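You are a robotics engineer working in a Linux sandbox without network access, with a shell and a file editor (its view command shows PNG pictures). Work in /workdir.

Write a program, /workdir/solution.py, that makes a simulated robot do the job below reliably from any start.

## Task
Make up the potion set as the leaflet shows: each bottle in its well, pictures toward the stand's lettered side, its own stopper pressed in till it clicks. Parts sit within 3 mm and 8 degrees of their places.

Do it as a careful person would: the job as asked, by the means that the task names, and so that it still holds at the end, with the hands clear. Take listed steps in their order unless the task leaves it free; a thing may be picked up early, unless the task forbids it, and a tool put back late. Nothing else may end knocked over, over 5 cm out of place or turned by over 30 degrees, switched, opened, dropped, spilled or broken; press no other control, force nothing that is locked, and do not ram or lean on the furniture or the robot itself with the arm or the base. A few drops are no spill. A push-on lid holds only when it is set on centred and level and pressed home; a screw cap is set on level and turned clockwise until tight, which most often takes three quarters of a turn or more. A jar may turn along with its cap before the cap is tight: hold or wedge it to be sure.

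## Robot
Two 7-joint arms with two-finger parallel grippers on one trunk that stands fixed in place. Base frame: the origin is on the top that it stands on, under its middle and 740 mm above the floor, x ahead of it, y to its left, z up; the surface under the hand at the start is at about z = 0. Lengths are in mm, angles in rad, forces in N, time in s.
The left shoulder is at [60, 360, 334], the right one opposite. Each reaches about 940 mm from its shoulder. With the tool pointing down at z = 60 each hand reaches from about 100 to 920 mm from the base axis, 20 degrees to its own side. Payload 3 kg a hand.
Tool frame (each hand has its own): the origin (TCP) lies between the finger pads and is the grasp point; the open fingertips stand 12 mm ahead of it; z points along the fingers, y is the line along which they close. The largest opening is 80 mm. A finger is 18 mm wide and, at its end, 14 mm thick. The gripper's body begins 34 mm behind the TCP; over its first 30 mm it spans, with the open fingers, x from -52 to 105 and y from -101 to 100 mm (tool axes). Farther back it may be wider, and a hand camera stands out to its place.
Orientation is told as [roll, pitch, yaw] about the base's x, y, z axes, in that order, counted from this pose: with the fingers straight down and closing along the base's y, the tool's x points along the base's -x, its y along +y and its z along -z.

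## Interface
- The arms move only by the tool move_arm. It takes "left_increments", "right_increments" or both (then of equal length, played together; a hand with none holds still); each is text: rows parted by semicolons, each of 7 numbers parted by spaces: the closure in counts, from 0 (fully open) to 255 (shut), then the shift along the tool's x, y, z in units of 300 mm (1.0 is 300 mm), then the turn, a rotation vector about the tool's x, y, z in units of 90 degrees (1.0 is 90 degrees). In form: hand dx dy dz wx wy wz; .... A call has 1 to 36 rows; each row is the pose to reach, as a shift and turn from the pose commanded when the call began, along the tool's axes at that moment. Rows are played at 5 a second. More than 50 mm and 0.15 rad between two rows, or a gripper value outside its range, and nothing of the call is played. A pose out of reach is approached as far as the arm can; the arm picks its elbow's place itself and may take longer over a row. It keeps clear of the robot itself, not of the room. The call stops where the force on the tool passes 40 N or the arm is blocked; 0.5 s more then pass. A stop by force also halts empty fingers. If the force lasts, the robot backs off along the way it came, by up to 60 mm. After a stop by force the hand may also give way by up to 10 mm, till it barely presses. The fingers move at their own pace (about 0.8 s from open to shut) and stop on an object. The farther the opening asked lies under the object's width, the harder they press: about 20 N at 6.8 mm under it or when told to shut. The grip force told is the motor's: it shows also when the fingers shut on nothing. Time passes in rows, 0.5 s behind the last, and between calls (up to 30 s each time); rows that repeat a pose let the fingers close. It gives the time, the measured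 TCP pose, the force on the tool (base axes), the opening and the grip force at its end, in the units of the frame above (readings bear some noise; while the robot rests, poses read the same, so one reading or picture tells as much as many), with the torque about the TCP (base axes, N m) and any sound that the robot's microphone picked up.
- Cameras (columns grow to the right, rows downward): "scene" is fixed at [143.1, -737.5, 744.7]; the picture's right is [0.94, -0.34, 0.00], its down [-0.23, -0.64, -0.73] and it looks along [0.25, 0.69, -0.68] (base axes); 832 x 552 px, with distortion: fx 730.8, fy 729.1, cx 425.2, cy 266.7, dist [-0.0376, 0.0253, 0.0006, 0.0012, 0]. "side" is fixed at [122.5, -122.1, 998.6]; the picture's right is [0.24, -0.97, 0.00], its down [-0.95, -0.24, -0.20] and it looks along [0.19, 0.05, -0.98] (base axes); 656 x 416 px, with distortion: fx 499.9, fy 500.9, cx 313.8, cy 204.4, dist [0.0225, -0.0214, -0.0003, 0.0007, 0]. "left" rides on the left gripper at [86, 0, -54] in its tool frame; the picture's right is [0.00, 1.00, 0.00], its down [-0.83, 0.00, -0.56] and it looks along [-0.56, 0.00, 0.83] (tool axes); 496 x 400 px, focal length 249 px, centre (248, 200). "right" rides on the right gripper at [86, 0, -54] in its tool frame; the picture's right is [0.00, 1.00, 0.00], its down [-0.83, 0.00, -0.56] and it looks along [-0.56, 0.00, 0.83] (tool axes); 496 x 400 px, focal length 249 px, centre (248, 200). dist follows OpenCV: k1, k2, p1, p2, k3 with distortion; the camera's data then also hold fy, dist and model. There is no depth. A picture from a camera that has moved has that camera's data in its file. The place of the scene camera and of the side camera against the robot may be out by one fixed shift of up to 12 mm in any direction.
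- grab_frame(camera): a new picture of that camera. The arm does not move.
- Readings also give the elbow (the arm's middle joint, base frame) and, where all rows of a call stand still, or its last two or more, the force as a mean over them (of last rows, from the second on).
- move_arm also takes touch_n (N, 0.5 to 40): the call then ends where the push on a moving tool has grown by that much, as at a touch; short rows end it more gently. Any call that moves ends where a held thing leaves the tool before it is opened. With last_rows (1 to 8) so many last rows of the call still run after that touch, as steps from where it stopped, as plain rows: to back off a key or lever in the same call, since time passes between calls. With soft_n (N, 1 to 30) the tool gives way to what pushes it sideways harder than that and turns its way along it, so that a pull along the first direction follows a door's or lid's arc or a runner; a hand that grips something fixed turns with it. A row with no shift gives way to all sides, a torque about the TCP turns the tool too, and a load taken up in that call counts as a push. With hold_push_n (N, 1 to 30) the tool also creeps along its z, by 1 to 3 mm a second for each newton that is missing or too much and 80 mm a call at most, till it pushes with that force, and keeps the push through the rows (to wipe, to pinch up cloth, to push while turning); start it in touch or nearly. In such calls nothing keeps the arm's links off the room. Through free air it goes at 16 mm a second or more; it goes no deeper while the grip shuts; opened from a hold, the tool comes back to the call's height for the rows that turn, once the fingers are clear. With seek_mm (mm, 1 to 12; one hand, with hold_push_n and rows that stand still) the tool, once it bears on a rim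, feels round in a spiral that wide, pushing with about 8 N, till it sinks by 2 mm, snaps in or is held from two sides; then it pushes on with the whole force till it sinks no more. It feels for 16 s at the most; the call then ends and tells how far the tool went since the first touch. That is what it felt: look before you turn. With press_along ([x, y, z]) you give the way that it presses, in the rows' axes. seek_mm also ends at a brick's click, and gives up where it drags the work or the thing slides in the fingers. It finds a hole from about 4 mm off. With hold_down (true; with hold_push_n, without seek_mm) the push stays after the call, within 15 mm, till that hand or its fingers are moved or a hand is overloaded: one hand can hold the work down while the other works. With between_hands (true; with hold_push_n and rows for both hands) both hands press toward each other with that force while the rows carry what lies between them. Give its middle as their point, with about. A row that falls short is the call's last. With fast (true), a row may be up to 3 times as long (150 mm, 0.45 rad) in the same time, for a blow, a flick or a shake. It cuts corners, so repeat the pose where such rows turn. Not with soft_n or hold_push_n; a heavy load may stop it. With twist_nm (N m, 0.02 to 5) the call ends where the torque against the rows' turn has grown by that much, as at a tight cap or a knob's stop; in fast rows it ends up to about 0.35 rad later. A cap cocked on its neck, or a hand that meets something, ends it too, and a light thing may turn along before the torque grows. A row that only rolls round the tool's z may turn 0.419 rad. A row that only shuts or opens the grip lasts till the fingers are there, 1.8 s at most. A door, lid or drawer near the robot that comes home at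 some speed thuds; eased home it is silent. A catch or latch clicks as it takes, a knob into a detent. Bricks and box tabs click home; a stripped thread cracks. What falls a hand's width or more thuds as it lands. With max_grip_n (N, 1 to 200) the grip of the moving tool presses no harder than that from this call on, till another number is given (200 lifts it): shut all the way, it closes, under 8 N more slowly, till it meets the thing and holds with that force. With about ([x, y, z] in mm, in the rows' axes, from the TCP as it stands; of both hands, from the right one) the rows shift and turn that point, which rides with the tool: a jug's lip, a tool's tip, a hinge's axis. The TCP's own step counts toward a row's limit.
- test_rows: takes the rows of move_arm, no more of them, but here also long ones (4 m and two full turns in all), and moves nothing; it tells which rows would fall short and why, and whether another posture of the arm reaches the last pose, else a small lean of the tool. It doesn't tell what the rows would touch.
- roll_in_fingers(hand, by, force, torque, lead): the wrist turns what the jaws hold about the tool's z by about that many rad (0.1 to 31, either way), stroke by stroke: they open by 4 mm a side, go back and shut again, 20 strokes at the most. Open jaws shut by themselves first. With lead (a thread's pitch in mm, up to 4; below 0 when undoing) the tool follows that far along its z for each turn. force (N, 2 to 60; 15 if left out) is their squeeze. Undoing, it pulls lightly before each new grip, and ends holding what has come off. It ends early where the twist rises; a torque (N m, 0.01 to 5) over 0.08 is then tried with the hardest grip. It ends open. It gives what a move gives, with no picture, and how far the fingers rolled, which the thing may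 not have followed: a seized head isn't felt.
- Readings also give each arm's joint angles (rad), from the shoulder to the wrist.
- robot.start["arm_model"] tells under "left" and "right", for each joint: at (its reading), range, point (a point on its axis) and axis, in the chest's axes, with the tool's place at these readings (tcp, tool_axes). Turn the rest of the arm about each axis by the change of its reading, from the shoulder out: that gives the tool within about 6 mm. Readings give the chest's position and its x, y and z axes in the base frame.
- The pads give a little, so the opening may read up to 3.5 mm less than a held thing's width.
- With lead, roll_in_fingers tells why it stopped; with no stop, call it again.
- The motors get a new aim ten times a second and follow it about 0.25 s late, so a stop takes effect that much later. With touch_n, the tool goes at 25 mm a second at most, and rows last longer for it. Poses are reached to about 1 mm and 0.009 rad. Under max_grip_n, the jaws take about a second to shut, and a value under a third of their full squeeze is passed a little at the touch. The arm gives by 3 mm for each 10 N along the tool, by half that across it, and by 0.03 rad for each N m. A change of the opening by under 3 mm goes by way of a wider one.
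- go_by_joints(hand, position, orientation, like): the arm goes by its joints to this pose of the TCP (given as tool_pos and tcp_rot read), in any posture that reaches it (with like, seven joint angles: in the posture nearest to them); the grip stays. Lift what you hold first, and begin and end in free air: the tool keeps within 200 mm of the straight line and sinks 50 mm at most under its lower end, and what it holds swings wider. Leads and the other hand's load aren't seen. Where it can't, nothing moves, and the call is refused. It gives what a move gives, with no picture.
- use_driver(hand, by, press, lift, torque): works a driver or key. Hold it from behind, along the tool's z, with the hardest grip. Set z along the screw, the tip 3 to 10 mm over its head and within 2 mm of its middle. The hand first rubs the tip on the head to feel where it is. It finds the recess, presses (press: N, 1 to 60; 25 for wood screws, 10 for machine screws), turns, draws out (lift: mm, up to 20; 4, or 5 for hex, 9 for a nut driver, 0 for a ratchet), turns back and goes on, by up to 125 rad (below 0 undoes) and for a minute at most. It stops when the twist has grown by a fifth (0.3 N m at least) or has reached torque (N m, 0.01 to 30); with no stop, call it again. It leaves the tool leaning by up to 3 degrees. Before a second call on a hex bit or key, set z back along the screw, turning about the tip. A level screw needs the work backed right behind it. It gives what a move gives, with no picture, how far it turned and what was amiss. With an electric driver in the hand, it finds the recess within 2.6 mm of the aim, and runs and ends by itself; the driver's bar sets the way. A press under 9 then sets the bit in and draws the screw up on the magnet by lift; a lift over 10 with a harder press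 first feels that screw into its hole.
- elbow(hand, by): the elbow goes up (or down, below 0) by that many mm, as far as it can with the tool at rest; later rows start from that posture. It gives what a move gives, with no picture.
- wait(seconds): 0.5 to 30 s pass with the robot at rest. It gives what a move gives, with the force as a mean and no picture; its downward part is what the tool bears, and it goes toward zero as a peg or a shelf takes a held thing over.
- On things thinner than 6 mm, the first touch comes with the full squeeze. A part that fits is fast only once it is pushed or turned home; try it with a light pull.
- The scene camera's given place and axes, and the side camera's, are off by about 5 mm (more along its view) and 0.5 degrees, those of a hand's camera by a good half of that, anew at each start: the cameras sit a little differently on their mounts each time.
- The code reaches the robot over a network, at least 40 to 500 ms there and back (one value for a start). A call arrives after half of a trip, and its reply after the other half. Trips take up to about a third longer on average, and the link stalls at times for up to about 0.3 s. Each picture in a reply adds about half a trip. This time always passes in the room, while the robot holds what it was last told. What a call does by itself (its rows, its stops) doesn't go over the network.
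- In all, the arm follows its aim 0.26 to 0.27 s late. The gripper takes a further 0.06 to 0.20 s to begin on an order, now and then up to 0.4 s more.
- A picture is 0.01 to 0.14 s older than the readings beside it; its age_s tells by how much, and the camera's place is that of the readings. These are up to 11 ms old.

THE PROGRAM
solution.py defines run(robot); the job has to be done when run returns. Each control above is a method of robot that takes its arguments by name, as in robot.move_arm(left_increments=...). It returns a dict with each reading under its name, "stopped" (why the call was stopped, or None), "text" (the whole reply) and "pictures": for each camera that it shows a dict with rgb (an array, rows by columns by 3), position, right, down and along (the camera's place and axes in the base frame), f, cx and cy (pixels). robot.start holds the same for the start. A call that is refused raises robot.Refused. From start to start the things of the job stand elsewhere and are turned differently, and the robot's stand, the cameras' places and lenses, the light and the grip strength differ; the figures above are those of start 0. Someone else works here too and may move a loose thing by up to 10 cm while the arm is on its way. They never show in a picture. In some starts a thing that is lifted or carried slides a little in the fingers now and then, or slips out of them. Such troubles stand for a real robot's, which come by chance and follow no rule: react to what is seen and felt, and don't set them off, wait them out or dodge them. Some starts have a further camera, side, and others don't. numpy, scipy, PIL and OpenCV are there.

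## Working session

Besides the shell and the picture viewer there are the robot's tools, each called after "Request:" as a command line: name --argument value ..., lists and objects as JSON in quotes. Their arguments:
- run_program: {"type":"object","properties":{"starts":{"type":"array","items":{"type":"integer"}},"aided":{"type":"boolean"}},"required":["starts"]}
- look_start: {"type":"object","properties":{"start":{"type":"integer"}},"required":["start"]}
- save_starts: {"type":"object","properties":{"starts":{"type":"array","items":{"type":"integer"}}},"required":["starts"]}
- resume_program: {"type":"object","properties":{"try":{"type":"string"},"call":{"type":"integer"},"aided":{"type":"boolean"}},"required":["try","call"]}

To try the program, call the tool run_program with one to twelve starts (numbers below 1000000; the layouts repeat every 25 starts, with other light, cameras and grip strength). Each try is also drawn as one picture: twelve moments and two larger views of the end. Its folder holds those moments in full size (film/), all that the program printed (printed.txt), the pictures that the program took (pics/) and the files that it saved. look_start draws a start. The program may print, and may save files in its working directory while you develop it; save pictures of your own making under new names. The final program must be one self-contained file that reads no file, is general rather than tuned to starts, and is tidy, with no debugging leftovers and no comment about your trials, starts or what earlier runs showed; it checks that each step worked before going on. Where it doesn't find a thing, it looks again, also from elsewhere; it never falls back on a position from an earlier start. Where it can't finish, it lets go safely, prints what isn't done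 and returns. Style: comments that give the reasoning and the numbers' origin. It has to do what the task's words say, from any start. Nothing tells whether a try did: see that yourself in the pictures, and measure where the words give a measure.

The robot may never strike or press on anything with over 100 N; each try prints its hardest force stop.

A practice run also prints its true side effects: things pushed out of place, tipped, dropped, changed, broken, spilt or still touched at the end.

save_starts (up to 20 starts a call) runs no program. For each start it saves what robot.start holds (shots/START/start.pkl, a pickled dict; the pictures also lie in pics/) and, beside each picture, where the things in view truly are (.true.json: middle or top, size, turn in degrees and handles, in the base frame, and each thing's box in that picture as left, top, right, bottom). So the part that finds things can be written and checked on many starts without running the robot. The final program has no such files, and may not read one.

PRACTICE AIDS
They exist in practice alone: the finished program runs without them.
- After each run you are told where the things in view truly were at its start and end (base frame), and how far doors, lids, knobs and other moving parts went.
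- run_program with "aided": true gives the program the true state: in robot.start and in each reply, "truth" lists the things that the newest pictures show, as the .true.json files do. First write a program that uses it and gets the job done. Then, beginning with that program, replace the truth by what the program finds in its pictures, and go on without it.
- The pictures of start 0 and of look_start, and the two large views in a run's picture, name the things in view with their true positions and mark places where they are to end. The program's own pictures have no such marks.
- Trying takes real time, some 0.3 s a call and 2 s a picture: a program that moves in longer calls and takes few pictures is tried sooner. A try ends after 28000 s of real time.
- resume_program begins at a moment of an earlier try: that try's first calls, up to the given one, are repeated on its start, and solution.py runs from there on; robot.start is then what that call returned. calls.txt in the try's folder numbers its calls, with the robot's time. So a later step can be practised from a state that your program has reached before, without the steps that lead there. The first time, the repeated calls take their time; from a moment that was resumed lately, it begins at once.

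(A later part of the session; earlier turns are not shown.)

```bash
cd /workdir && cat src/d_room.py src/e_arm.py
```

```text
# ---------------------------------------------------- what else is on the table

LEAFLET_SLOPE = rad(63)  # a leaflet leans back on its own foot, and is 265 mm high


def find_leaflets(views):
    """The leaflets, from their print seen in two pictures.  Each is (x at y = 0, dx / dy, least y, greatest y)."""
    sift, matcher, points = cv2.SIFT_create(1500), cv2.BFMatcher(), [np.zeros((0, 3))]
    marks = [sift.detectAndCompute(cv2.cvtColor(view.raw, cv2.COLOR_RGB2GRAY), view.clear) for view in views]
    sights = [(view, *mark) for view, mark in zip(views, marks) if len(mark[0]) > 1]
    for (a, keys_a, codes_a), (b, keys_b, codes_b) in combinations(sights, 2):
        pairs = [m for m, n in matcher.knnMatch(codes_a, codes_b, k=2) if m.distance < 0.8 * n.distance]
        base = b.pose[:3, 3] - a.pose[:3, 3]
        if not pairs or length(base) < 80:
            continue
        ray_a = a.rays(np.array([keys_a[m.queryIdx].pt for m in pairs]))
        ray_b = b.rays(np.array([keys_b[m.trainIdx].pt for m in pairs]))
        square = np.cross(ray_a, ray_b)
        reach = (np.cross(base, ray_b) * square).sum(1) / np.maximum(length(square) ** 2, 1e-6)
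        meet = (np.abs(unit(square) @ base) < 6) & (length(square) > 0.15) & (reach > 0)
        points.append(a.pose[:3, 3] + ray_a[meet] * reach[meet, None])
    points = np.vstack(points)
    points = points[(points[:, 2] > 25) & (points[:, 2] < 280) & (points[:, 0] > 400) & (points[:, 0] < 850)]
    foot, y = points[:, 0] - points[:, 2] / np.tan(LEAFLET_SLOPE), points[:, 1]
    leaflets, taken = [], []
    while len(y) >= 12 and len(leaflets) < 3:
        # A sheet is 420 mm wide: try one about each point, at each likely slant.
        on = max(((np.abs(foot - foot[i] - slant * (y - y[i])) < 6) & (np.abs(y - y[i]) < 220)
                  for i in range(0, len(y), 1 + len(y) // 150) for slant in np.arange(-0.3, 0.31, 0.03)), key=np.sum)
        if on.sum() < 12:
            break
        slant, x = np.polyfit(y[on], foot[on], 1) if np.ptp(y[on]) > 100 else (0, foot[on].min() - 10)
        low, high = np.percentile(y[on], [2, 98])
        # What was not seen of a sheet may lie to either side, but not in front of another sheet.
        spare = max(30, 420 - (high - low))
        leaflets.append((x, slant, max([low - spare] + [end for end in taken if end < low]),
                         min([high + spare] + [end for end in taken if end > high])))
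        taken += [low, high]
        rest = (y < low - 30) | (y > high + 30)
        foot, y = foot[rest], y[rest]
    return leaflets


def leaflet_points(leaflets):
    sheets = [np.zeros((0, 3))]
    for x, slant, low, high in leaflets:
        y, z = lattice(np.arange(low, high + 1, 9), np.arange(0, 270, 9)).T
        sheets.append(np.c_[x + slant * y + z / np.tan(LEAFLET_SLOPE), y, z])
    return np.vstack(sheets)


def before_leaflets(leaflets, places):
    x, y = places[:, 0], places[:, 1]
    return np.all([x > -1e9] + [(y < low) | (y > high) | (x < x0 + slant * y + 5)
                                for x0, slant, low, high in leaflets], 0)


def find_clutter(views, known, leaflets):
    """Points on the things that are not the job's: the wooden rack, and the other kit on its blue mat."""
    masks = [view.free(known) for view in views]
    xs, ys = np.arange(60, 620, 5.0), np.arange(-480, 560, 5.0)
    places = lattice(xs, ys)

    def level(z):
        return np.c_[places, np.full(len(places), z)]

    def solid(cells, size):
        cells = (cells & before_leaflets(leaflets, places)).reshape(len(xs), len(ys))
        return ndimage.binary_opening(cells, np.ones((size, size)))

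    wood, seen = vote(views, 'wood', level(12), masks)
    points = [level(12)[solid((wood > 0.7) & (seen > 1), 3).ravel()]]
    patches, count = ndimage.label(solid(vote(views, 'blue', level(0), masks)[0] > 0.4, 2))
    if count:
        mat = np.zeros(patches.shape, np.uint8)
        blue = patches == 1 + np.bincount(patches[patches > 0] - 1).argmax()
        cv2.fillConvexPoly(mat, cv2.convexHull(cv2.findNonZero(np.uint8(blue))), 1)
        # Something stands where the pictures show no blue.  The white ghost is
        # 96 mm high and 61 mm wide; the rest of that kit stays under 50 mm.
        blue, seen = vote(views, 'blue', level(2), masks)
        taken = solid(ndimage.binary_erosion(mat).ravel() & (seen > 0) & (blue < 0.45), 5)
        inward = ndimage.distance_transform_edt(taken).ravel()
        points += [level(z)[inward > cells] for z, cells in ((10, 0), (28, 1.5), (48, 3))]
        pale = np.mean([vote(views, 'pale', level(z), masks)[0] for z in (5, 25, 45, 65)], 0) ** 2 * (1 - blue)
        pale = ndimage.gaussian_filter(pale.reshape(taken.shape) * taken, 3.5)
        if pale.max() > 0.15:
            points += [np.c_[CIRCLE * radius + places[pale.argmax()], np.full(len(CIRCLE), z)] for z, radius in
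                       ((10, 34), (25, 33), (40, 32), (55, 30), (70, 28), (82, 23), (92, 15), (100, 6))]
    return np.vstack(points)


# ------------------------------------------------------------------ the arms

class Setback(Exception):
    """A step did not go as it should; the job looks again and carries on."""


def tool_pose(position, yaw=0.0, pitch=0.0, roll=0.0):
    """Pitch above 0 raises the camera's side of the hand; at yaw 0 the camera looks along +x."""
    return frame(Rotation.from_euler('xyz', [roll, pitch, yaw]).as_matrix() * [-1, 1, -1], position)


def raised(pose, by):
    return shift(0, 0, by) @ pose


def hand_boxes(opening):
    """The hand as boxes in the tool frame: (least corner, greatest corner).  The first two are the fingertips."""
    inner = opening / 2
    fingers = [[(-half, inner, front), (half, inner + thick, back)]
               for half, thick, front, back in ((9, 14, -6, 12), (10, 20, -14, -6), (10.5, 26, -34, -14))]
    mirrored = [[(a[0], -b[1], a[2]), (b[0], -a[1], b[2])] for a, b in fingers]
    return np.array([box for pair in zip(fingers, mirrored) for box in pair] + [
        [(-22, -101, -105), (22, 101, -34)],   # body
        [(-7, 40, -120), (7, 107, -68)],       # its cable
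        [(-52, -18, -80), (-20, 18, -40)],     # the block behind it
        [(70, -16, -80), (106, 16, -42)],      # camera
        [(20, -16, -100), (100, 16, -68)],     # its strut
        [(-42, -90, -144), (42, -20, -106)],   # the last link's handle
        [(-48, -32, -250), (48, 32, -95)],     # the last link, as two crossed boxes
        [(-32, -48, -250), (32, 48, -95)]], float)


def balls(points, radius):
    """Obstacles are rows of x, y, z and a radius."""
    return np.c_[points, np.full(len(points), radius)]


def rod(a, b, radius):
    return balls(np.linspace(a, b, 2 + int(2 * length(np.subtract(b, a)) / radius)), radius)


def hand_clearance(poses, opening, obstacles, first_box=0):
    """For each tool pose, the least gap between the hand and the obstacles or the table (counted up to 40 mm)."""
    poses, boxes = np.asarray(poses), hand_boxes(opening)
    middles, halves = boxes.mean(1), (boxes[:, 1] - boxes[:, 0]) / 2
    lowest = apply_each(poses, middles)[..., 2] - np.abs(poses[:, 2, :3]) @ halves.T
    # The table's height is known well, so the fingertips may come closer to it than to anything else.
    gaps = np.minimum(np.minimum(4 * lowest[:, :2].min(1), lowest[:, 2:].min(1)), 40)
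    places, radii = obstacles[:, :3].T.copy(), obstacles[:, 3]
    within = np.add.outer([130, 162, 171], radii)  # 40 mm round all the boxes
    for i, pose in enumerate(poses):
        local = pose[:3, :3].T @ (places - pose[:3, 3:])
        near = np.all(np.abs(local - [[18], [0], [-119]]) < within, 0)
        if near.any():
            beyond = np.abs(local[:, None, near] - middles.T[:, first_box:, None]) - halves.T[:, first_box:, None]
            distance = np.sqrt((np.maximum(beyond, 0) ** 2).sum(0)) + np.minimum(beyond.max(0), 0)
            gaps[i] = min(gaps[i], (distance - radii[near]).min())
    return gaps


# The post between the arms: its foot, its neck, its bracket and its slanting pole.
POST = np.vstack([balls(np.c_[CIRCLE * 39, np.full(len(CIRCLE), z)], 16) for z in (10, 30)]
                 + [rod((0, 0, 40), (0, 0, 75), 42), balls(lattice(np.arange(-110, 62, 19), [-15, 0, 15], [97]), 15),
                    rod((0, 0, 110), (-100, 0, 530), 30)])


class Arm:
    """One arm with its gripper and camera.  It moves along given poses; planning is the job's."""

    def __init__(self, robot, side):
        self.robot, self.side, self.reading = robot, side, robot.start
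        self.sign = 1 if side == 'left' else -1
        model = robot.start['arm_model'][side]
        chest = frame(np.array(robot.start['chest axes']).T, robot.start['chest position'])
        self.zero, self.limits = np.array(model['at']), np.array(model['range'])
        self.points, self.axes = apply(chest, model['point']), np.array(model['axis']) @ chest[:3, :3].T
        self.zero_tool = chest @ frame(np.array(model['tool_axes']).T, model['tcp'])
        self.camera = Camera()
        self.order = 80.0     # the opening last asked for; 0 grips
        self.clicked = False  # set by the sound of a stopper going home
        # High enough for the other arm to work underneath, and over the table: beside it there may be a wall or a lamp.
        self.park = tool_pose((300, 420 * self.sign, 570), -0.8 * self.sign)
        self.hub = tool_pose((360, 110 * self.sign, 240), -0.7 * self.sign)

    # ---- readings

    def ask(self, control, **arguments):
        """A sound is told in one reply only, so every call goes through here."""
        try:
            reply = getattr(self.robot, control)(**arguments)
        except self.robot.Refused as refusal:
            raise Setback(f'the robot refused {control}: {refusal}') from refusal
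        self.clicked |= any(word in str(reply.get('heard')) for word in ('snap', 'click'))
        return reply

    @property
    def pose(self):
        roll, pitch, yaw = self.reading[self.side + '_tcp_rot']
        return tool_pose(self.reading[self.side + '_tool_pos'], yaw, pitch, roll)

    @property
    def opening(self):
        return self.reading[self.side + '_gripper_width']

    @property
    def push(self):
        """How hard the tool presses down."""
        return self.reading[self.side + '_wrist_force'][2]

    def look(self):
        picture = self.ask('grab_frame', camera=self.side)['pictures'][self.side]
        return View(self.camera, picture, self.opening)

    # ---- kinematics

    def fold(self, pose):
        """A pose as radius and azimuth about the shoulder, height, wrist turn, pitch and roll.

        The wrist turn is the yaw less the azimuth; the last joint gives it 164
        degrees either way from a middle 45 degrees inward.  A straight line in
        these numbers keeps off both the arm's own base and that joint's ends.
        """
        offset = pose[:2, 3] - self.points[0, :2]
        roll, pitch, yaw = Rotation.from_matrix(pose[:3, :3] * [-1, 1, -1]).as_euler('xyz')
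        middle = -self.sign * TURN / 8
        return np.array([length(offset), heading(offset), pose[2, 3],
                         middle + wrap(yaw - heading(offset) - middle), pitch, roll])

    def unfold(self, numbers):
        radius, azimuth, z, wrist, pitch, roll = numbers
        x, y = self.points[0, :2] + radius * np.array([np.cos(azimuth), np.sin(azimuth)])
        return tool_pose((x, y, z), azimuth + wrist, pitch, roll)

    def forward(self, joints):
        """For rows of joint angles: the tool's axes and place, and a point and the axis of each joint."""
        turn, move = np.tile(np.eye(3), (len(joints), 1, 1)), np.zeros((len(joints), 3))
        points, axes = [], []
        for point, axis, angles in zip(self.points, self.axes, (joints - self.zero).T):
            points.append(turn @ point + move)
            axes.append(turn @ axis)
            turn = turn @ Rotation.from_rotvec(np.outer(angles, axis)).as_matrix()
            move = points[-1] - turn @ point
        return (turn @ self.zero_tool[:3, :3], turn @ self.zero_tool[:3, 3] + move,
                np.stack(points, 1), np.stack(axes, 1))

    def solve(self, poses):
        """Joint angles for these poses, elbow up, and how far each set stays from the joints' ends (rad)."""
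        change = np.array([self.fold(pose) for pose in poses]) - self.fold(self.zero_tool)
        joints = np.tile(self.zero, (len(poses), 1))
        joints[:, 0] += change[:, 1] * np.sign(self.axes[0, 2])
        joints[:, 6] += change[:, 3] * np.sign(self.axes[6, 2])
        for _ in range(24):
            turn, tip, points, axes = self.forward(joints)
            miss = np.c_[(poses[:, :3, 3] - tip) / 300,
                         Rotation.from_matrix(poses[:, :3, :3] @ turn.transpose(0, 2, 1)).as_rotvec()]
            slopes = np.concatenate([np.cross(axes, tip[:, None] - points) / 300, axes], 2)
            step = (slopes @ np.linalg.solve(slopes.transpose(0, 2, 1) @ slopes + 0.003 * np.eye(6), miss[..., None]))[..., 0]
            joints += step / np.maximum(1, np.abs(step).max(1, keepdims=True) / 0.25)
        spare = np.minimum(joints - self.limits[:, 0], self.limits[:, 1] - joints)
        spare[:, 3] = np.minimum(spare[:, 3], joints[:, 3] - 0.65)  # the elbow is straight at 0.47
        return joints, np.where(length(miss) < 0.01, spare.min(1), -1)

    def links(self, joints):
        """Balls round the forearm and the wrist, for rows of joint angles."""
        _, _, points, _ = self.forward(joints)
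        elbow, wrist, last = points[:, 3], points[:, 5], points[:, 6]
        middles = np.stack([elbow + (wrist - elbow) * share for share in (0, 0.3, 0.55, 0.8, 1)] + [last], 1)
        return np.concatenate([middles, np.broadcast_to([[75], [70], [65], [75], [75], [60]], (len(joints), 6, 1))], 2)

    def base(self):
        """The column, the housing behind it and the edges of the foot plate."""
        x, y, z = self.points[0]
        rear = [rod((x - 95, y + side * aside, height), (x - 22, y + side * aside, height), radius)
                for side in (-1, 1) for aside, height, radius in ((32, 50, 52), (82, 3, 18))]
        return np.vstack([rod((x, y, 0), (x, y, 50), 75), rod((x, y, 50), (x, y, z), 66), *rear])

    def parked_body(self):
        """The parked arm as the other one sees it; the last ball holds the hand with its camera."""
        joints = self.solve(self.park[None])[0]
        _, tip, points, axes = self.forward(joints)
        shoulder, across = points[0, 1], 70 * axes[0, 1]
        return np.vstack([self.base(), rod(shoulder - across, shoulder + across, 55), rod(shoulder, points[0, 3], 55),
                          balls(self.links(joints)[0, :, :3], 55), balls(tip + 80 * UP, 130)])

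    # ---- moving

    def rows(self, start, poses):
        counts, turn, rows = round(255 * (1 - self.order / 80)), np.zeros(3), []
        for pose in poses:
            short = turn_between(start, pose)  # past half a turn, the way round has to stay the same
            turn = min(short, short - TURN * unit(short), key=lambda way: length(way - turn))
            step = np.r_[(inverse(start) @ pose)[:3, 3] / 300, turn / (TURN / 4)]
            rows.append(f'{counts} ' + ' '.join(f'{value:.6f}' for value in step))
        return {self.side + '_increments': '; '.join(rows)}

    def reached(self, poses):
        """How many of these poses in a row the robot's own check lets the tool pass through."""
        try:
            short = re.search(r'fall short: row (\d+)', self.ask('test_rows', **self.rows(self.pose, poses))['text'])
        except Setback:
            return 0
        return int(short[1]) - 1 if short else len(poses)

    def is_at(self, pose):
        return length(self.pose[:3, 3] - pose[:3, 3]) < 6 and length(turn_between(self.pose, pose)) < 0.04

    def play(self, poses, start=None, **options):
        """Go through these poses, 0.2 s each.  Gives why the robot stopped, or None.

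        Rows count from the commanded pose, which friction keeps a few mm from
        the true one; counting them from the measured pose takes that offset out.
        """
        start = self.pose if start is None else start
        for first in range(0, len(poses), 36):
            batch = poses[first:first + 36]
            self.reading = self.ask('move_arm', **self.rows(start, batch), **options)
            if self.reading['stopped']:
                return self.reading['stopped']
            start = batch[-1]
        return None

    def slide(self, goal, step=15.0, start=None, **options):
        """A straight move in steps of at most so many mm."""
        start = self.pose if start is None else start
        move = np.r_[(inverse(start) @ goal)[:3, 3], turn_between(start, goal)]
        count = 1 + int(max(length(move[:3]) / step, length(move[3:]) / 0.1))
        return self.play([start @ nudge(move * k / count) for k in range(1, count + 1)], start, **options)

    def rise(self, by, step, **options):
        return self.slide(raised(self.pose, by), step, **options)

    @property
    def twisted(self):
        """The robot picks the elbow's place, and over many moves it winds the upper arm toward its stops."""
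        return abs(self.reading[self.side + '_joint angles'][2]) > 1.2

    def swing(self, pose):
        """Go by the joints to a pose in free air, into the posture with the elbow on top."""
        roll, pitch, yaw = Rotation.from_matrix(pose[:3, :3] * [-1, 1, -1]).as_euler('xyz')
        with suppress(Setback):
            self.reading = self.ask('go_by_joints', hand=self.side, position=pose[:3, 3].tolist(),
                                    orientation=[roll, pitch, yaw], like=self.solve(pose[None])[0][0].tolist())

    def set_opening(self, opening):
        self.order = float(np.clip(opening, 0, 80))
        self.play([self.pose] * 2)

    def sweep(self, start, goal, step):
        """Poses from start to goal round the shoulder, easing in and out; step is the longest in mm."""
        a, b = self.fold(start), self.fold(goal)
        way = length(np.array([b[0] - a[0], (b[1] - a[1]) * max(a[0], b[0]), b[2] - a[2]]))
        angle = length(np.array([b[1] - a[1] + b[3] - a[3], b[4] - a[4], b[5] - a[5]]))
        rows = max(way / step, angle / (0.0033 * step))
        count = int(np.ceil(rows)) + 2 if rows > 0.01 else 0
        speeds = np.minimum(np.minimum(np.arange(count) + 1, count - np.arange(count)), 3)
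        return [self.unfold(a + (b - a) * share) for share in np.cumsum(speeds) / max(speeds.sum(), 1)]
```

```bash
cd /workdir && cat src/f_plan.py src/g_table.py
```

```text
# ------------------------------------------------------------------ planning

FINGER_GAP = 5.0  # room on each side of a part when the fingers go round it


@dataclass(eq=False)
class Grasp:
    tool: np.ndarray  # in the part's frame
    width: float
    height: float     # where on the part's axis the pads close
    cost: float


def clears_hand(kind, tool):
    """Whether the part stays off the hand's body, which is all boxes from the seventh on."""
    return hand_clearance([raised(tool, 500)], 80, balls(kind.skin + 500 * UP, 0), 6)[0] > 4


@lru_cache(maxsize=None)
def grasps_of(kind):
    """All ways to take a part: the pads close across its axis, and the hand may lean about the line between them.

    The fingertips stand 12 mm ahead of the TCP, so the TCP is held back from the axis where the table is near.
    """
    anyhow = np.arange(24) * TURN / 24
    if kind.is_bottle:
        # The faces guide a bottle best.  The lip is for when they can't be got
        # at, and the edges between them for when it lies on one of them.
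        edges = {'orange': rad(range(0, 360, 60)), 'red': rad([0, 180])}.get(kind.colour, ())
        holds = [(41, 4, kind.flats or anyhow, 0), (68, 3, anyhow, 4), (41, 4, edges, 5)]
    elif kind.colour == 'cyan':  # the crystal tapers, so it is held by its collar
        holds = [(16, 8, anyhow, 0), (17, 4, anyhow, 1)]
    else:
        holds = [(kind.mark, back, anyhow, cost) for back, cost in ((-1, 0), (4, 0.5), (7, 2))]
    grasps = []
    for height, back, directions, cost in holds:
        near = kind.corners if not kind.is_bottle or height < 50 else kind.pieces[2].corners
        for lean in range(-110, 111, 10):
            tools = [tool_pose((0, 0, height), direction - TURN / 4, rad(lean)) @ shift(0, 0, -back)
                     for direction in directions]
            if tools and clears_hand(kind, tools[0]):
                # A camera that is raised sees less of the part's foot.
                grasps += [Grasp(tool, round(np.ptp(near @ tool[:3, 1])), height,
                                 cost + (lean / (22 if lean > 0 else 30)) ** 2) for tool in tools]
    return grasps


def skew_grasps(kind, pose):
    """Ways to take a fallen part at any angle to its axis, which do for getting it out of a tight place."""
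    middle, grasps = apply(pose, [0, 0, kind.mark]), []
    for yaw, pitch in lattice(np.arange(24) * TURN / 24, rad(np.arange(-30, 51, 10))):
        # The fingertips' lowest edge stays 3 mm above the table.
        back = max(3, 12 + (3 + 9 * abs(np.sin(pitch)) - middle[2]) / np.cos(pitch))
        tool = inverse(pose) @ tool_pose(middle, yaw, pitch) @ shift(0, 0, -back)
        x, y, _ = apply(inverse(tool), kind.skin).T
        y = y[np.abs(x) < 14]
        tool = tool @ shift(0, (y.min() + y.max()) / 2, 0)
        if np.ptp(y) < 64 and clears_hand(kind, tool):
            skew = np.arcsin(min(1, abs(tool[2, 1])))
            grasps.append(Grasp(tool, 8 * np.ceil(np.ptp(y) / 8), kind.mark, 10 + 5 * skew + (pitch / 0.5) ** 2))
    return grasps


def discomfort(arm, poses, opening, obstacles, least=2.0):
    """A cost for each tool pose that grows near obstacles and the joints' ends; infinite where it can't be."""
    cost = np.full(len(poses), np.inf)
    index = np.flatnonzero((poses[:, 2, 2] < -0.25) & (np.abs(poses[:, 2, 1]) < 0.2))  # fingers down and level
    if len(index):
        joints, spare = arm.solve(poses[index])
        # By swinging its elbow the robot gets a little past the ends that this model sees.
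        index, joints, spare = (values[spare > -0.08] for values in (index, joints, spare))
    if len(index):
        links = link_clearance(arm, joints, obstacles)
        gaps = np.minimum(hand_clearance(poses[index], opening, obstacles), links)
        # The robot's own check may object to links that come within 50 mm of the post or the other arm.
        crowding = 3 * ramp(gaps, least + 12, least) ** 2 + 0.5 * ramp(gaps, 40, 0) + 2.5 * ramp(links, 55, 5)
        strain = 3 * ramp(spare, 0.4, 0.06) ** 2 + 6 * ramp(spare, 0.06, -0.08)
        cost[index] = np.where(gaps > least, crowding + strain, np.inf)
    return cost


def link_clearance(arm, joints, obstacles):
    links = arm.links(joints)
    gaps = links[..., 2] - links[..., 3]
    for radius in np.unique(obstacles[:, 3]):
        distance = cKDTree(obstacles[obstacles[:, 3] == radius, :3]).query(links[..., :3], distance_upper_bound=250)[0]
        gaps = np.minimum(gaps, distance - radius - links[..., 3])
    return gaps.min(1)


def hidden(poses, point, behind=POST):
    """For each tool pose, from 0 to 1: how far these balls hide a point from the camera."""
    eyes = (poses @ HAND_CAMERA)[:, None, :3, 3]
    ways = point - eyes
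    along = np.clip(((behind[:, :3] - eyes) * ways).sum(2) / length(ways) ** 2, 0, 1)
    return ramp((length(eyes + along[..., None] * ways - behind[:, :3]) - behind[:, 3]).min(1), 15, -5)


def routes(arm, start, goal, opening, obstacles, load=None, leeway=2.5):
    """Clear ways from start to goal, the plainest first: straight up, round the shoulder, straight down.

    load is the held part's skin in the tool frame.  It is carried low, so that
    it has not far to fall; an empty hand passes above the tallest part (115 mm).
    """
    step = 44 if load is None else 34
    tree = cKDTree(obstacles[obstacles[:, 3] < 15, :3])  # the things on the table, without the robot's own parts
    known = {}

    def room(poses):
        gaps = hand_clearance(poses, opening, obstacles)
        if load is None:
            return gaps
        skins = apply_each(poses, load)
        posts = length(skins[:, ::4, None] - POST[:, :3]) - POST[:, 3]
        return np.min([gaps, tree.query(skins, distance_upper_bound=40)[0].min(1), skins[..., 2].min(1) - 5,
                       posts.min((1, 2)) + 5], 0)

    # Near its ends a way need not be freer than they are, less the leeway.
    ends = np.array([start, goal])
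    at_ends, for_links = room(ends) - leeway, min(0, link_clearance(arm, arm.solve(ends)[0], obstacles).min() - leeway)

    def is_clear(a, b):
        key = np.round([a, b], 3).tobytes()
        if key not in known:
            poses = np.array(arm.sweep(a, b, 20) + [b])
            needed = np.minimum(13, (at_ends + 0.25 * length(poses[:, None, :2, 3] - ends[:, :2, 3])).min(1))
            known[key] = (np.all(room(poses) >= needed)
                          and link_clearance(arm, arm.solve(poses[::-2])[0], obstacles).min() >= for_links)
        return known[key]

    def exits(pose, z):
        """Straight up to this height; or, out of a tight place, toward the hub after, while or before rising."""
        aside = shift(*70 * unit((arm.hub - pose)[:3, 3] * [1, 1, 0])) @ pose
        above, beside, level = (raised(p, max(0, z - p[2, 3]))
                                for p in (pose, aside, arm.unfold(arm.fold(aside) * [1, 1, 1, 1, 0, 0])))
        return [[above], [above, beside], [level], [aside, beside]]

    lowest = max(min(start[2, 3], goal[2, 3]), 150 if load is None else 0)
    plans = [(0, 0)] + [pair for way in (1, 2, 3) for pair in ((way, 0), (0, way), (way, way))]
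    for (out, back), by_hub in product(plans, (False, True)):
        for z in lowest + np.array([0, 20, 40, 65, 95, 135, 190, 260]):
            first, last = [start] + exits(start, z)[out], exits(goal, z)[back][::-1] + [goal]
            corners = first + by_hub * [raised(arm.hub, z - arm.hub[2, 3])] + last
            if all(is_clear(a, b) for part in (first, last, corners) for a, b in zip(part, part[1:])):
                # The arm follows 0.26 s late and cuts corners, so each leg eases to a halt.
                yield [pose for a, b in zip(corners, corners[1:]) for pose in arm.sweep(a, b, step)] + [goal]
                break


def thinned(poses, most=30):
    """Fewer poses of the same way, for the robot's own check."""
    return [poses[i] for i in np.unique(np.linspace(0, len(poses) - 1, min(most, 2 + len(poses) // 3)).astype(int))]


def viewpoints(point, distances=(190, 250), elevations=(42, 55, 70)):
    """Tool poses from which the camera has this point clear of the fingers."""
    poses = []
    for distance, elevation, azimuth, aside in lattice(distances, rad(elevations), np.arange(24) * TURN / 24,
                                                       rad([-25, 0, 25])):
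        eye = point + distance * np.array([np.cos(azimuth) * np.cos(elevation), np.sin(azimuth) * np.cos(elevation),
                                           np.sin(elevation)])
        # With the fingers straight down the camera looks 56 degrees below level.
        pose = tool_pose(eye, azimuth + np.pi + aside, elevation - rad(56 + 7))
        poses.append(pose @ shift(*-HAND_CAMERA[:3, 3]))
    return np.array(poses)


# ------------------------------------------------- what is known of the table

STAND_SKIN = lattice(np.linspace(-114, 114, 30), np.linspace(-30, 30, 9), [STAND_TOP - 1])


def least_likeness(kind):
    """The likeness that tells a part from its look-alikes; the white eyeball stands out least from the table."""
    return 0.25 if kind.colour == 'white' else 0.36


def middle_of(kind, pose):
    return apply(pose, [0, 0, kind.height / 2])


class Table:
    """Where everything was last seen."""

    def __init__(self):
        self.stand = None
        self.at = {}         # each part's pose
        self.sure = set()    # the loose parts whose pose is beyond doubt
        self.shown = {}      # the pictures of each part since it last moved
        self.seated = set()  # the parts that are in their places
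        self.leaflets, self.clutter = [], np.zeros((0, 3))

    def home(self, kind):
        """The part's place in the finished set."""
        if kind.is_bottle:
            return self.stand @ WELLS[BOTTLES.index(kind)]
        return self.at[PARTNER[kind]] @ SEAT

    def loose(self):
        return [kind for kind in KINDS if kind in self.at and kind not in self.seated]

    def ahead(self, kind):
        """The table as it will be when this part's turn comes."""
        later = copy(self)
        later.at, later.seated = dict(self.at), set(self.seated)
        for earlier in KINDS[:KINDS.index(kind)]:
            if earlier not in later.seated:
                later.at[earlier] = later.home(earlier)
                later.seated.add(earlier)
        return later

    def move_stand(self, stand):
        """Take a new measure of the stand; what is seated goes along."""
        for kind in self.seated:
            self.at[kind] = stand @ inverse(self.stand) @ self.at[kind]
        self.stand = stand

    def shape(self, kind):
        return SUNK[kind] if kind in self.seated else kind

    def bodies(self, *without):
        return [body for kind, pose in self.at.items() if kind not in without
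                for body in bodies_of(self.shape(kind), pose)]

    def things(self, *without):
        rows = [balls(leaflet_points(self.leaflets), 8), balls(self.clutter, 2)]
        rows += [balls(apply(pose, kind.skin), 1) for kind, pose in self.at.items() if kind not in without]
        return np.vstack(rows + ([] if self.stand is None else [balls(apply(self.stand, STAND_SKIN), 1)]))

    def follow_stand(self, views, hiders=()):
        """Measure the stand again by its gold lines.  Gives whether it is still there, or None if that doesn't show."""
        stand, agree, visible = fit_stand(views, self.stand, hiders=self.bodies() + list(hiders))
        if agree > max(8, 0.45 * visible):
            self.move_stand(stand)
            return True
        return False if visible > 12 and agree < 0.25 * visible and not self.shows_set(views) else None

    def shows_set(self, views):
        """Bottles in their wells hide the gold lines, but vouch for the stand themselves."""
        return any(self.shows(kind, views) for kind in self.seated if kind.is_bottle)

    def shows(self, kind, views):
        """Whether these pictures show a seated bottle where it should be."""
        masks = [view.free(in_front(view, self.bodies(kind), self.at[kind][:3, 3])) for view in views]
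        return likeness(views, masks, SUNK[kind], self.at[kind]) > 0.5 * least_likeness(kind)

    def take_stand(self, views):
        """Find the stand, first where it was.  Gives whether it was found."""
        if self.stand is not None and self.follow_stand(views):
            return True
        stand = find_stand(views)
        if stand is not None:
            self.move_stand(stand)
        return stand is not None or self.shows_set(views)

    def take_parts(self, views):
        """Find every loose part anew.  The bottles go first: they are large, and share the stoppers' colours."""
        for top, under in PARTNER.items():
            if under in self.seated and top not in self.seated and not self.shows(under, views):
                self.seated.remove(under)
        self.at = {kind: self.at[kind] for kind in self.seated}
        for kind in KINDS:
            if kind not in self.seated:
                self.search(kind, views)
                if kind in self.at and tilt_of(self.at[kind]) > 0.1:
                    self.sure.discard(kind)  # how a fallen part lies shows only from close by

    def search(self, kind, views, near=None):
        """Take the best match for a part, if there is any; a poor one still tells where to look."""
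        pose, score = search_part(views, kind, self.bodies(kind), near,
                                  lambda places: before_leaflets(self.leaflets, places), self.at.get(kind))
        if near is not None:
            # With more freedom a fit always gets a little better, so it has to be clearly better.
            propped, propped_score = search_propped(views, kind, self.bodies(kind), near)
            if propped_score > 1.15 * score:
                pose, score = propped, propped_score
        if kind.is_bottle:
            sunk_pose, sunk_score = search_well(views, kind, self.bodies(kind), self.home(kind))
            if sunk_score > 0.9 * score:
                pose, score = sunk_pose, sunk_score
        self.at.pop(kind, None)
        self.sure.discard(kind)
        if score > 0.4 * least_likeness(kind):
            self.at[kind], self.shown[kind] = pose, list(views)
        if score > least_likeness(kind):
            self.sure.add(kind)

    def matches(self, kind, view, pose, support):
        """A good half of the outline is proof enough; in the hand's shadow the colours may be too dark to tell."""
        mask = view.free(in_front(view, self.bodies(kind), pose[:3, 3]))
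        return support > 0.55 or (support > 0.2 and likeness([view], [mask], self.shape(kind), pose)
                                  > 0.5 * least_likeness(kind))

    def follow(self, kind, view):
        """Measure a part again from close by.  Gives whether it is still where it was."""
        pose, support = refit([view], self.shape(kind), self.at[kind], self.bodies(kind))
        if not self.matches(kind, view, pose, support):
            return False
        self.at[kind] = pose
        self.shown[kind].append(view)
        return True

    def sits(self, kind, view):
        """Whether the picture shows a seated bottle upright and at its full depth."""
        about = frame(origin=self.at[kind][:3, 3])
        pose, support = fit_part([view], SUNK[kind], self.at[kind], (0.4, 0.4, 3, 0.01, 0.01, 1e-6), about,
                                 (4, 2, 1), self.bodies(kind))
        return self.matches(kind, view, pose, support) and pose[2, 3] - self.at[kind][2, 3] < 3

    def label(self, kind):
        """The turn that brings a bottle's picture to -y (None while in doubt), and each turn with its odds."""
        turns, evidence, seen = label_evidence(self.shown[kind], kind, self.at[kind], self.bodies(kind))
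        best = evidence.argmax()
        sure = evidence[best] > 0.4 * seen[best] and seen[best] > (0.4 if kind.flats else 0.9)
        # A picture that is on none of the other sides is on this one.
        sure |= bool(kind.flats) and np.sort(evidence)[-2] < -0.4 and evidence[best] > -0.05
        return turns[best] if sure else None, turns, np.exp(3 * np.clip(evidence, -1, 1))

    def free_spots(self, kind):
        """Three places in the middle of the table, in easy reach of both arms, that are far from everything."""
        places, spots = lattice(np.arange(210, 451, 10), np.arange(-240, 141, 10)), []
        room = cKDTree(self.things(kind)[:, :2]).query(places)[0]
        worth = np.minimum(room, 100) - 0.03 * length(places - self.at[kind][:2, 3])
        for _ in range(3):
            spots.append(places[worth.argmax()])
            worth[length(places - spots[-1]) < 70] = -np.inf
        return spots
```

```bash
cd /workdir && cat src/g_zchoose.py; sed -n 1,250p src/h_job.py
```

```text
# ----------------------------------------------------------- choosing a move

HOVER = 55.0  # the open fingers wait this far above a grasp, which is clear of the part's top
LIFT = 20.0   # a part is first raised this far, straight up
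YAWS = np.arange(12) * TURN / 12


def depth_of(kind):
    """How deep a part goes into its well or neck."""
    return WELL_DEPTH if kind.is_bottle else PLUG_LENGTH


@dataclass(eq=False)
class Move:
    """One arm takes a part by one grasp and brings it to a goal."""
    cost: float
    arm: Arm
    grasp: Grasp
    goal: np.ndarray
    final: bool = False

    @property
    def opening(self):
        return self.grasp.width + 2 * FINGER_GAP

    def entry(self, kind):
        """How far above its goal the carried part comes to a halt."""
        return 14 + self.final * depth_of(kind)


class Planner:
    """Weighs the ways to move one part, on the table as it is now.  obstacles has those of each arm."""

    def __init__(self, kind, table, obstacles):
        self.kind, self.table, self.obstacles = kind, table, obstacles
        self.pose = table.at[kind]
        self.known = {}  # many grasps and goals share their tool poses

    def effort(self, arm, poses, opening):
        """The cost of taking or giving in these poses; the way up from there may lead past a shoulder."""
        keys = [(arm, opening, row.tobytes()) for row in np.int32(np.round(poses[:, :3] * [50, 50, 50, 1]))]
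        new = {key: pose for key, pose in zip(keys, poses) if key not in self.known}
        if new:
            poses, obstacles = np.array(list(new.values())), self.obstacles[arm]
            cost = discomfort(arm, poses, opening, obstacles)
            above = raised(poses[np.isfinite(cost)], HOVER + 40)
            cost[np.isfinite(cost)] += np.minimum(0.5 * discomfort(arm, above, opening, obstacles), 12)
            self.known.update(zip(new, cost))
        return np.array([self.known[key] for key in keys])

    def blindness(self, poses, goal):
        """How far the part's well or neck is hidden from the camera, when the tool is just above these poses."""
        depth = depth_of(self.kind)
        beside = [rod(*apply(self.table.at[other], [(0, 0, 10), (0, 0, other.height - 5)]), 12)
                  for other in self.table.seated if other is not PARTNER.get(self.kind)]
        return hidden(raised(poses, depth + 9), goal[:3, 3] + depth * UP, np.vstack([POST] + beside))

    def moves(self, pose, goals, choice, final=False):
        """The ways to bring the part from this pose to one of the goals, by one of these grasps."""
        moves = []
        for arm, width in product(self.obstacles, {grasp.width for grasp in choice}):
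            grasps = [grasp for grasp in choice if grasp.width == width]
            tools, opening = np.array([grasp.tool for grasp in grasps]), width + 2 * FINGER_GAP
            taking = self.effort(arm, pose @ tools, opening) + [grasp.cost for grasp in grasps]
            index = np.flatnonzero(np.isfinite(taking))
            if len(index):
                taking[index] += 10 * hidden(raised(pose, HOVER) @ tools[index], middle_of(self.kind, pose))
                ends = np.concatenate([goal @ tools[index] for goal in goals])
                costs = taking[index] + self.effort(arm, ends, opening).reshape(len(goals), -1)
                if final:
                    costs += 4 * self.blindness(ends, goals[0]).reshape(costs.shape)
                # A short turn of the wrist under load is the safer one.
                costs += [[0.3 * length(turn_between(pose, goal))] for goal in goals]
                moves += [Move(costs[g, i], arm, grasps[index[i]], goals[g], final)
                          for g, i in np.argwhere(np.isfinite(costs))]
        return moves

    def relays(self, spot, goals):
        """Moves to a free spot, where the part stands or lies as it does now, each with the cost of going on."""
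        kind, pose, grasps = self.kind, self.pose, grasps_of(self.kind)
        tilt = 0 if tilt_of(pose) < 0.5 else min(kind.rests, key=lambda rest: abs(rest - tilt_of(pose)))
        roll = np.arctan2(pose[2, 1], -pose[2, 0]) if tilt else 0
        rests = [resting(kind, tilt, yaw, roll, spot) for yaw in YAWS]
        onward = {id(rest): min([move.cost for move in self.moves(rest, goals[::1 + len(goals) // 13], grasps)] + [40])
                  for rest in rests}
        return [replace(move, cost=move.cost + 3 + onward[id(move.goal)])
                for move in self.moves(pose, rests, grasps + (skew_grasps(kind, pose) if tilt else []))]

    def prices(self, moves, at_work, failures):
        """The moves' costs, raised for a change of arms and for tool poses like those that have failed."""
        arms = np.array([move.arm.sign for move in moves])
        tools = np.array([move.grasp.tool for move in moves])
        ends = np.stack([self.pose @ tools, np.array([move.goal for move in moves]) @ tools], 1)
        prices = [move.cost for move in moves] + 1.5 * (arms != at_work.sign)
        for arm, failed in failures:
            unlike = (((ends - failed)[..., :3, :] / [0.6, 0.6, 0.6, 40]) ** 2).sum((2, 3))  # 1 at 25 degrees or 40 mm
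            prices += (arms == arm.sign) * (0.2 + 6 * np.exp(-unlike).sum(1))
        return prices

    def choices(self, ready, at_work, failures):
        """Moves to try, the most promising first; failures may grow meanwhile.

        They lead to the part's place if it is ready for that, else to a free
        spot; where those are hard or have failed, there are ways round.
        """
        kind, fallen = self.kind, tilt_of(self.pose) > 0.5
        spots, home = self.table.free_spots(kind), self.table.ahead(kind).home(kind)
        if not kind.is_bottle:
            goals = [home @ spin('z', turn) for turn in np.arange(0, TURN, rad(30 if kind.turns else 15))]
        elif ready:
            goals = [home]
        else:
            goals = [resting(kind, 0, yaw, 0, spot) for spot in spots for yaw in YAWS]
            spots = spots if fallen else []
        moves = self.moves(self.pose, goals, grasps_of(kind), ready) if ready or kind.is_bottle else []
        easy = 16 if fallen else 11  # standing a part up takes a grasp that leans far, and costs more in any case
        for _ in range(30):
            while spots and (not moves or self.prices(moves, at_work, failures).min() > easy):
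                moves, easy = moves + self.relays(spots.pop(0), goals), 45
            if moves:
                yield moves.pop(self.prices(moves, at_work, failures).argmin())

    def carry(self, move):
        """A clear way from just above the part's place to just above its goal, with 2 mm to spare, or None."""
        tool = move.grasp.tool
        start, goal = raised(self.pose @ tool, LIFT), raised(move.goal @ tool, move.entry(self.kind))
        load = apply(inverse(tool), self.kind.skin)
        return next(routes(move.arm, start, goal, move.grasp.width, self.obstacles[move.arm], load, 0.5), None)


# ------------------------------------------------------------------- the job

# Camera places (x, y, z) and pitches that together show all the table within reach, each bit at least twice.
SURVEY = {'left': [(300, 270, 380, 0), (300, 70, 380, 0), (260, 30, 340, 0.6), (260, 230, 340, 0.6)],
          'right': [(300, -330, 380, 0), (300, -130, 380, 0), (260, -100, 340, 0.6), (260, -300, 340, 0.6)]}
TOUCH = 4.0  # well above the force reading's noise of 0.6 N
MOVES_A_PART = 8  # a fallen bottle in a tight place takes four
ARM_STIFFNESS = 2.6  # N for each mm that the tool is pushed up


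class Astray(Setback):
    """Only the part at hand has moved, so a look round its last place will do."""


class Stuck(Setback):
    """The hand can't get at the part as things stand."""


def apart_from(views, point):
    """A cost for each direction from the point that favours sides it has not been seen from, and steep views."""
    taken = [unit(view.pose[:3, 3] - point) for view in views]
    return lambda ways: sum(12 * np.exp(-(length(ways - way) / 0.6) ** 2) for way in taken) + 5 * (1 - ways[:, 2])


class Job:
    def __init__(self, robot):
        self.arms = [Arm(robot, 'left'), Arm(robot, 'right')]
        self.arm = self.arms[1]  # the one at work; the other is parked
        self.table = Table()
        self.lost = True         # whether the table needs a survey
        self.load = None         # the part in the hand
        self.held = None         # its pose in the tool frame
        self.origin = None       # where it was taken from
        self.failures = []       # arms and tool poses that did not work for the part at hand
        self.put_aside = set()   # the parts that were moved to make room
        self.free = set()        # those that the set will not shut in, as of the last survey

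    # ---- getting about

    def other(self, arm):
        return self.arms[arm is self.arms[0]]

    def obstacles(self, arm, things=None):
        things = self.table.things() if things is None else things
        return np.vstack([POST, arm.base(), self.other(arm).parked_body(), things])

    def check(self, stop):
        """A move must have run to its end, with the part still in the hand."""
        kind = self.load
        if kind and self.arm.opening < 10:
            self.load = None
            raise Setback(f'the {kind.name} slipped from the fingers')
        if stop:
            raise Setback(f'the {self.arm.side} arm stopped: {stop}')

    def travel(self, goal, then=()):
        """Go to the goal by a clear way, if the arm can also reach the poses after it.  Gives whether it went."""
        arm = self.arm
        load = None if self.load is None else apply(self.held, self.load.skin)
        beyond = 0  # ways that got there, but not on from there
        for way in routes(arm, arm.pose, goal, max(arm.opening, arm.order), self.obstacles(arm), load):
            rows = thinned(way, 36 - len(then))
            reached = arm.reached(rows + list(then))
            if reached < len(rows) + len(then):
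                beyond += reached >= len(rows) - 2
                if beyond > 1:
                    break
                continue
            # The robot places the elbow row by row, so the very rows are checked too, one call's worth at a time.
            for first in range(0, len(way), 36):
                batch = way[first:first + 36]
                if arm.reached(batch) < len(batch):
                    break
                self.check(arm.play(batch))
            else:
                return arm.is_at(goal)
            if first:  # the other ways begin where the arm no longer is
                break
        return False

    def untwist(self):
        """Going by the joints swings the hand about, so it begins at the hub or above the leaflets."""
        arm = self.arm
        if self.travel(arm.hub) or self.travel(raised(arm.pose, max(0, 320 - arm.pose[2, 3]))):
            arm.swing(arm.hub)

    def park(self):
        arm = self.arm
        if not arm.is_at(arm.park):
            self.untwist()
            if arm.is_at(arm.hub):
                arm.swing(arm.park)
        if not (arm.is_at(arm.park) or self.travel(arm.park)):
            raise Setback(f'the {arm.side} arm has no way out')

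    def use(self, arm):
        """Make this arm the one at work, in a posture that leaves its joints room.  The hands are empty."""
        if arm is not self.arm:
            self.park()
            self.arm = arm
            arm.swing(arm.hub)
        elif arm.twisted:
            self.untwist()

    def look_at(self, point, wish, arms=None, distances=(190, 250)):
        """Take a picture of a point; wish gives a cost for each direction from the point to the camera."""
        poses = viewpoints(point, distances)
        eyes = (poses @ HAND_CAMERA)[:, :3, 3] - point
        options = []
        for arm in arms or self.arms:
            turning = np.abs([arm.fold(pose)[3] for pose in poses] - arm.fold(arm.pose)[3])
            costs = (wish(unit(eyes)) + length(eyes) / 100 + 0.7 * turning + 6 * (arm is not self.arm)
                     + 25 * hidden(poses, point) + discomfort(arm, poses, 80, self.obstacles(arm), 12))
            options += [(costs[i], arm, poses[i]) for i in np.argsort(costs)[:24:4] if np.isfinite(costs[i])]
        for _, arm, pose in sorted(options, key=lambda option: option[0]):
            self.use(arm)
            if self.travel(pose):
                return arm.look()
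        raise Setback('there is no place to look from')

    # ---- finding things

    def survey(self):
        """Look over the whole table with both hands, and find everything on it."""
        table, views = self.table, []
        for arm in sorted(self.arms, key=lambda arm: arm is not self.arm):
            self.use(arm)
            arm.order, own = 80.0, []
            for *eye, pitch in SURVEY[arm.side]:
                if self.travel(tool_pose(eye, 0, pitch) @ shift(*-HAND_CAMERA[:3, 3])):
                    own.append(arm.look())
            if not arm.camera.calibrated:
                balance(arm.camera, own)
            views += own
        table.leaflets = table.leaflets or find_leaflets(views)
        if not table.take_stand(views):
            raise Setback('the stand is not to be seen')
        for arm in sorted(self.arms, key=lambda arm: arm is not self.arm):
            if not arm.camera.calibrated:
                views += self.calibrate(arm, [view for view in views if view.camera is arm.camera])
        table.take_parts(views)
        self.free.clear()
        table.clutter = find_clutter(views, table.bodies() + [apply(table.stand, STAND_CORNERS)], table.leaflets)

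    def calibrate(self, arm, views):
        """Find how the arm's camera sits on its mount, from three more pictures of the stand from different sides."""
        centre, more = apply(self.table.stand, [0, 0, STAND_TOP]), []
        for _ in range(3):
            more.append(self.look_at(centre, apart_from(more, centre), [arm], (230,)))
        arm.camera.calibrated = True
        stand, agree, visible = fit_stand(views + more, self.table.stand, (7, 4, 2, 1.5), (), arm.camera)
        if agree < 0.4 * visible:
            arm.camera.mount, arm.camera.calibrated = np.zeros(6), False
            raise Setback('the stand is not where it was')
        self.table.move_stand(stand)
        return more

    def find(self, kind):
        """Make sure of a loose part with close pictures from several sides, and follow it if it has moved."""
        table, views = self.table, []
        point = middle_of(kind, table.at[kind])
        for _ in range(6):
            # A part that was pushed may be 100 mm away, so the first pictures are from farther off.
            views.append(self.look_at(point, apart_from(views, point), distances=(240 if len(views) < 2 else 180,)))
            if len(views) > 1:
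                table.search(kind, views[-4:], point)
                point = middle_of(kind, table.at[kind]) if kind in table.at else point
                if kind in table.sure and (len(views) > 3 or tilt_of(table.at[kind]) < 0.1):
                    return
        table.at.pop(kind, None)
        raise Setback(f'the {kind.name} is not to be seen')

    def follow(self, kind, view):
        if not self.table.follow(kind, view):
            raise Astray(f'the {kind.name} is not where it was')

    def find_label(self, kind, looks, expected=False):
        """Look at a bottle from new sides until it is clear where its picture is, and turn its frame to suit.

        With expected, it is looked for first where the frame has it now.  Gives whether it was found.
        """
        table = self.table
        for look in range(looks + 1):
            turn, turns, odds = table.label(kind)
            if turn is not None:
                table.at[kind] = table.at[kind] @ spin('z', turn)
            if turn is not None or look == looks:
                return turn is not None
            odds = odds * (1 + 20 * expected * (np.abs(wrap(turns)) < 0.3))
            sides = np.array([-(table.at[kind] @ spin('z', turn))[:3, 1] for turn in turns])
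            middle = middle_of(kind, table.at[kind])
            apart = apart_from([view for view in table.shown[kind] if view.depth(middle) < 280], middle)

            def wish(ways, sides=sides, odds=odds, apart=apart):
                return -25 * ramp(ways @ sides.T, 0.25, 0.75) @ odds / odds.sum() + 0.3 * apart(ways)

            self.follow(kind, self.look_at(middle, wish))

    # ---- making room, and getting at a part

    def tightness(self, kind, table):
        """How hard it is to get the hand round a part at all, on this table."""
        grasps = grasps_of(kind)
        poses = table.at[kind] @ np.array([grasp.tool for grasp in grasps])
        opening = min(grasp.width for grasp in grasps if grasp.cost < 4) + 2 * FINGER_GAP
        return min(discomfort(arm, poses, opening, self.obstacles(arm, table.things(kind))).min() for arm in self.arms)

    def in_the_way(self, kind, stuck):
        """A part that has to be put aside first, or None.

        That is one which the growing set would shut in or, if this part is stuck, its nearest loose neighbour.
        """
        table = self.table
        others = [other for other in table.loose() if other is not kind and other not in self.put_aside]

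        def distance(other, pose):
            return length((table.at[other] - pose)[:2, 3])

        for other in others:
            if other not in self.free and min(distance(other, table.home(bottle)) for bottle in BOTTLES) < 150:
                if self.tightness(other, table.ahead(other)) > max(2.5, self.tightness(other, table) + 1):
                    return other
                self.free.add(other)
        near = [other for other in others if stuck and distance(other, table.at[kind]) < 130]
        return min(near, key=lambda other: distance(other, table.at[kind]), default=None)

    def approach(self, kind, ready):
        """Bring the open hand over the part, for the best move that can be carried through."""
        planner = Planner(kind, self.table, {arm: self.obstacles(arm, self.table.things(kind)) for arm in self.arms})
        for move in planner.choices(ready, self.arm, self.failures):
            arm, take, give = move.arm, planner.pose @ move.grasp.tool, move.goal @ move.grasp.tool
            carry = planner.carry(move)
            if carry:
                self.use(arm)
                arm.order = move.opening
                if self.travel(raised(take, HOVER), [take, *thinned(carry, 12), give, raised(give, HOVER + 20)]):
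                    return move
            self.failures += [(arm, take), (arm, give)]
        raise Stuck(f'there is no way to take the {kind.name}')

    # ---- taking

    def come_down(self, aim, heights):
        """Come down in stages, with a picture and a correction before each; aim gives the tool's goal from a picture.

        Friction puts the arm up to 1.5 mm aside as it starts to sink, so only a
        correction made on the way down holds.  Gives whether the tool touched anything.
        """
```

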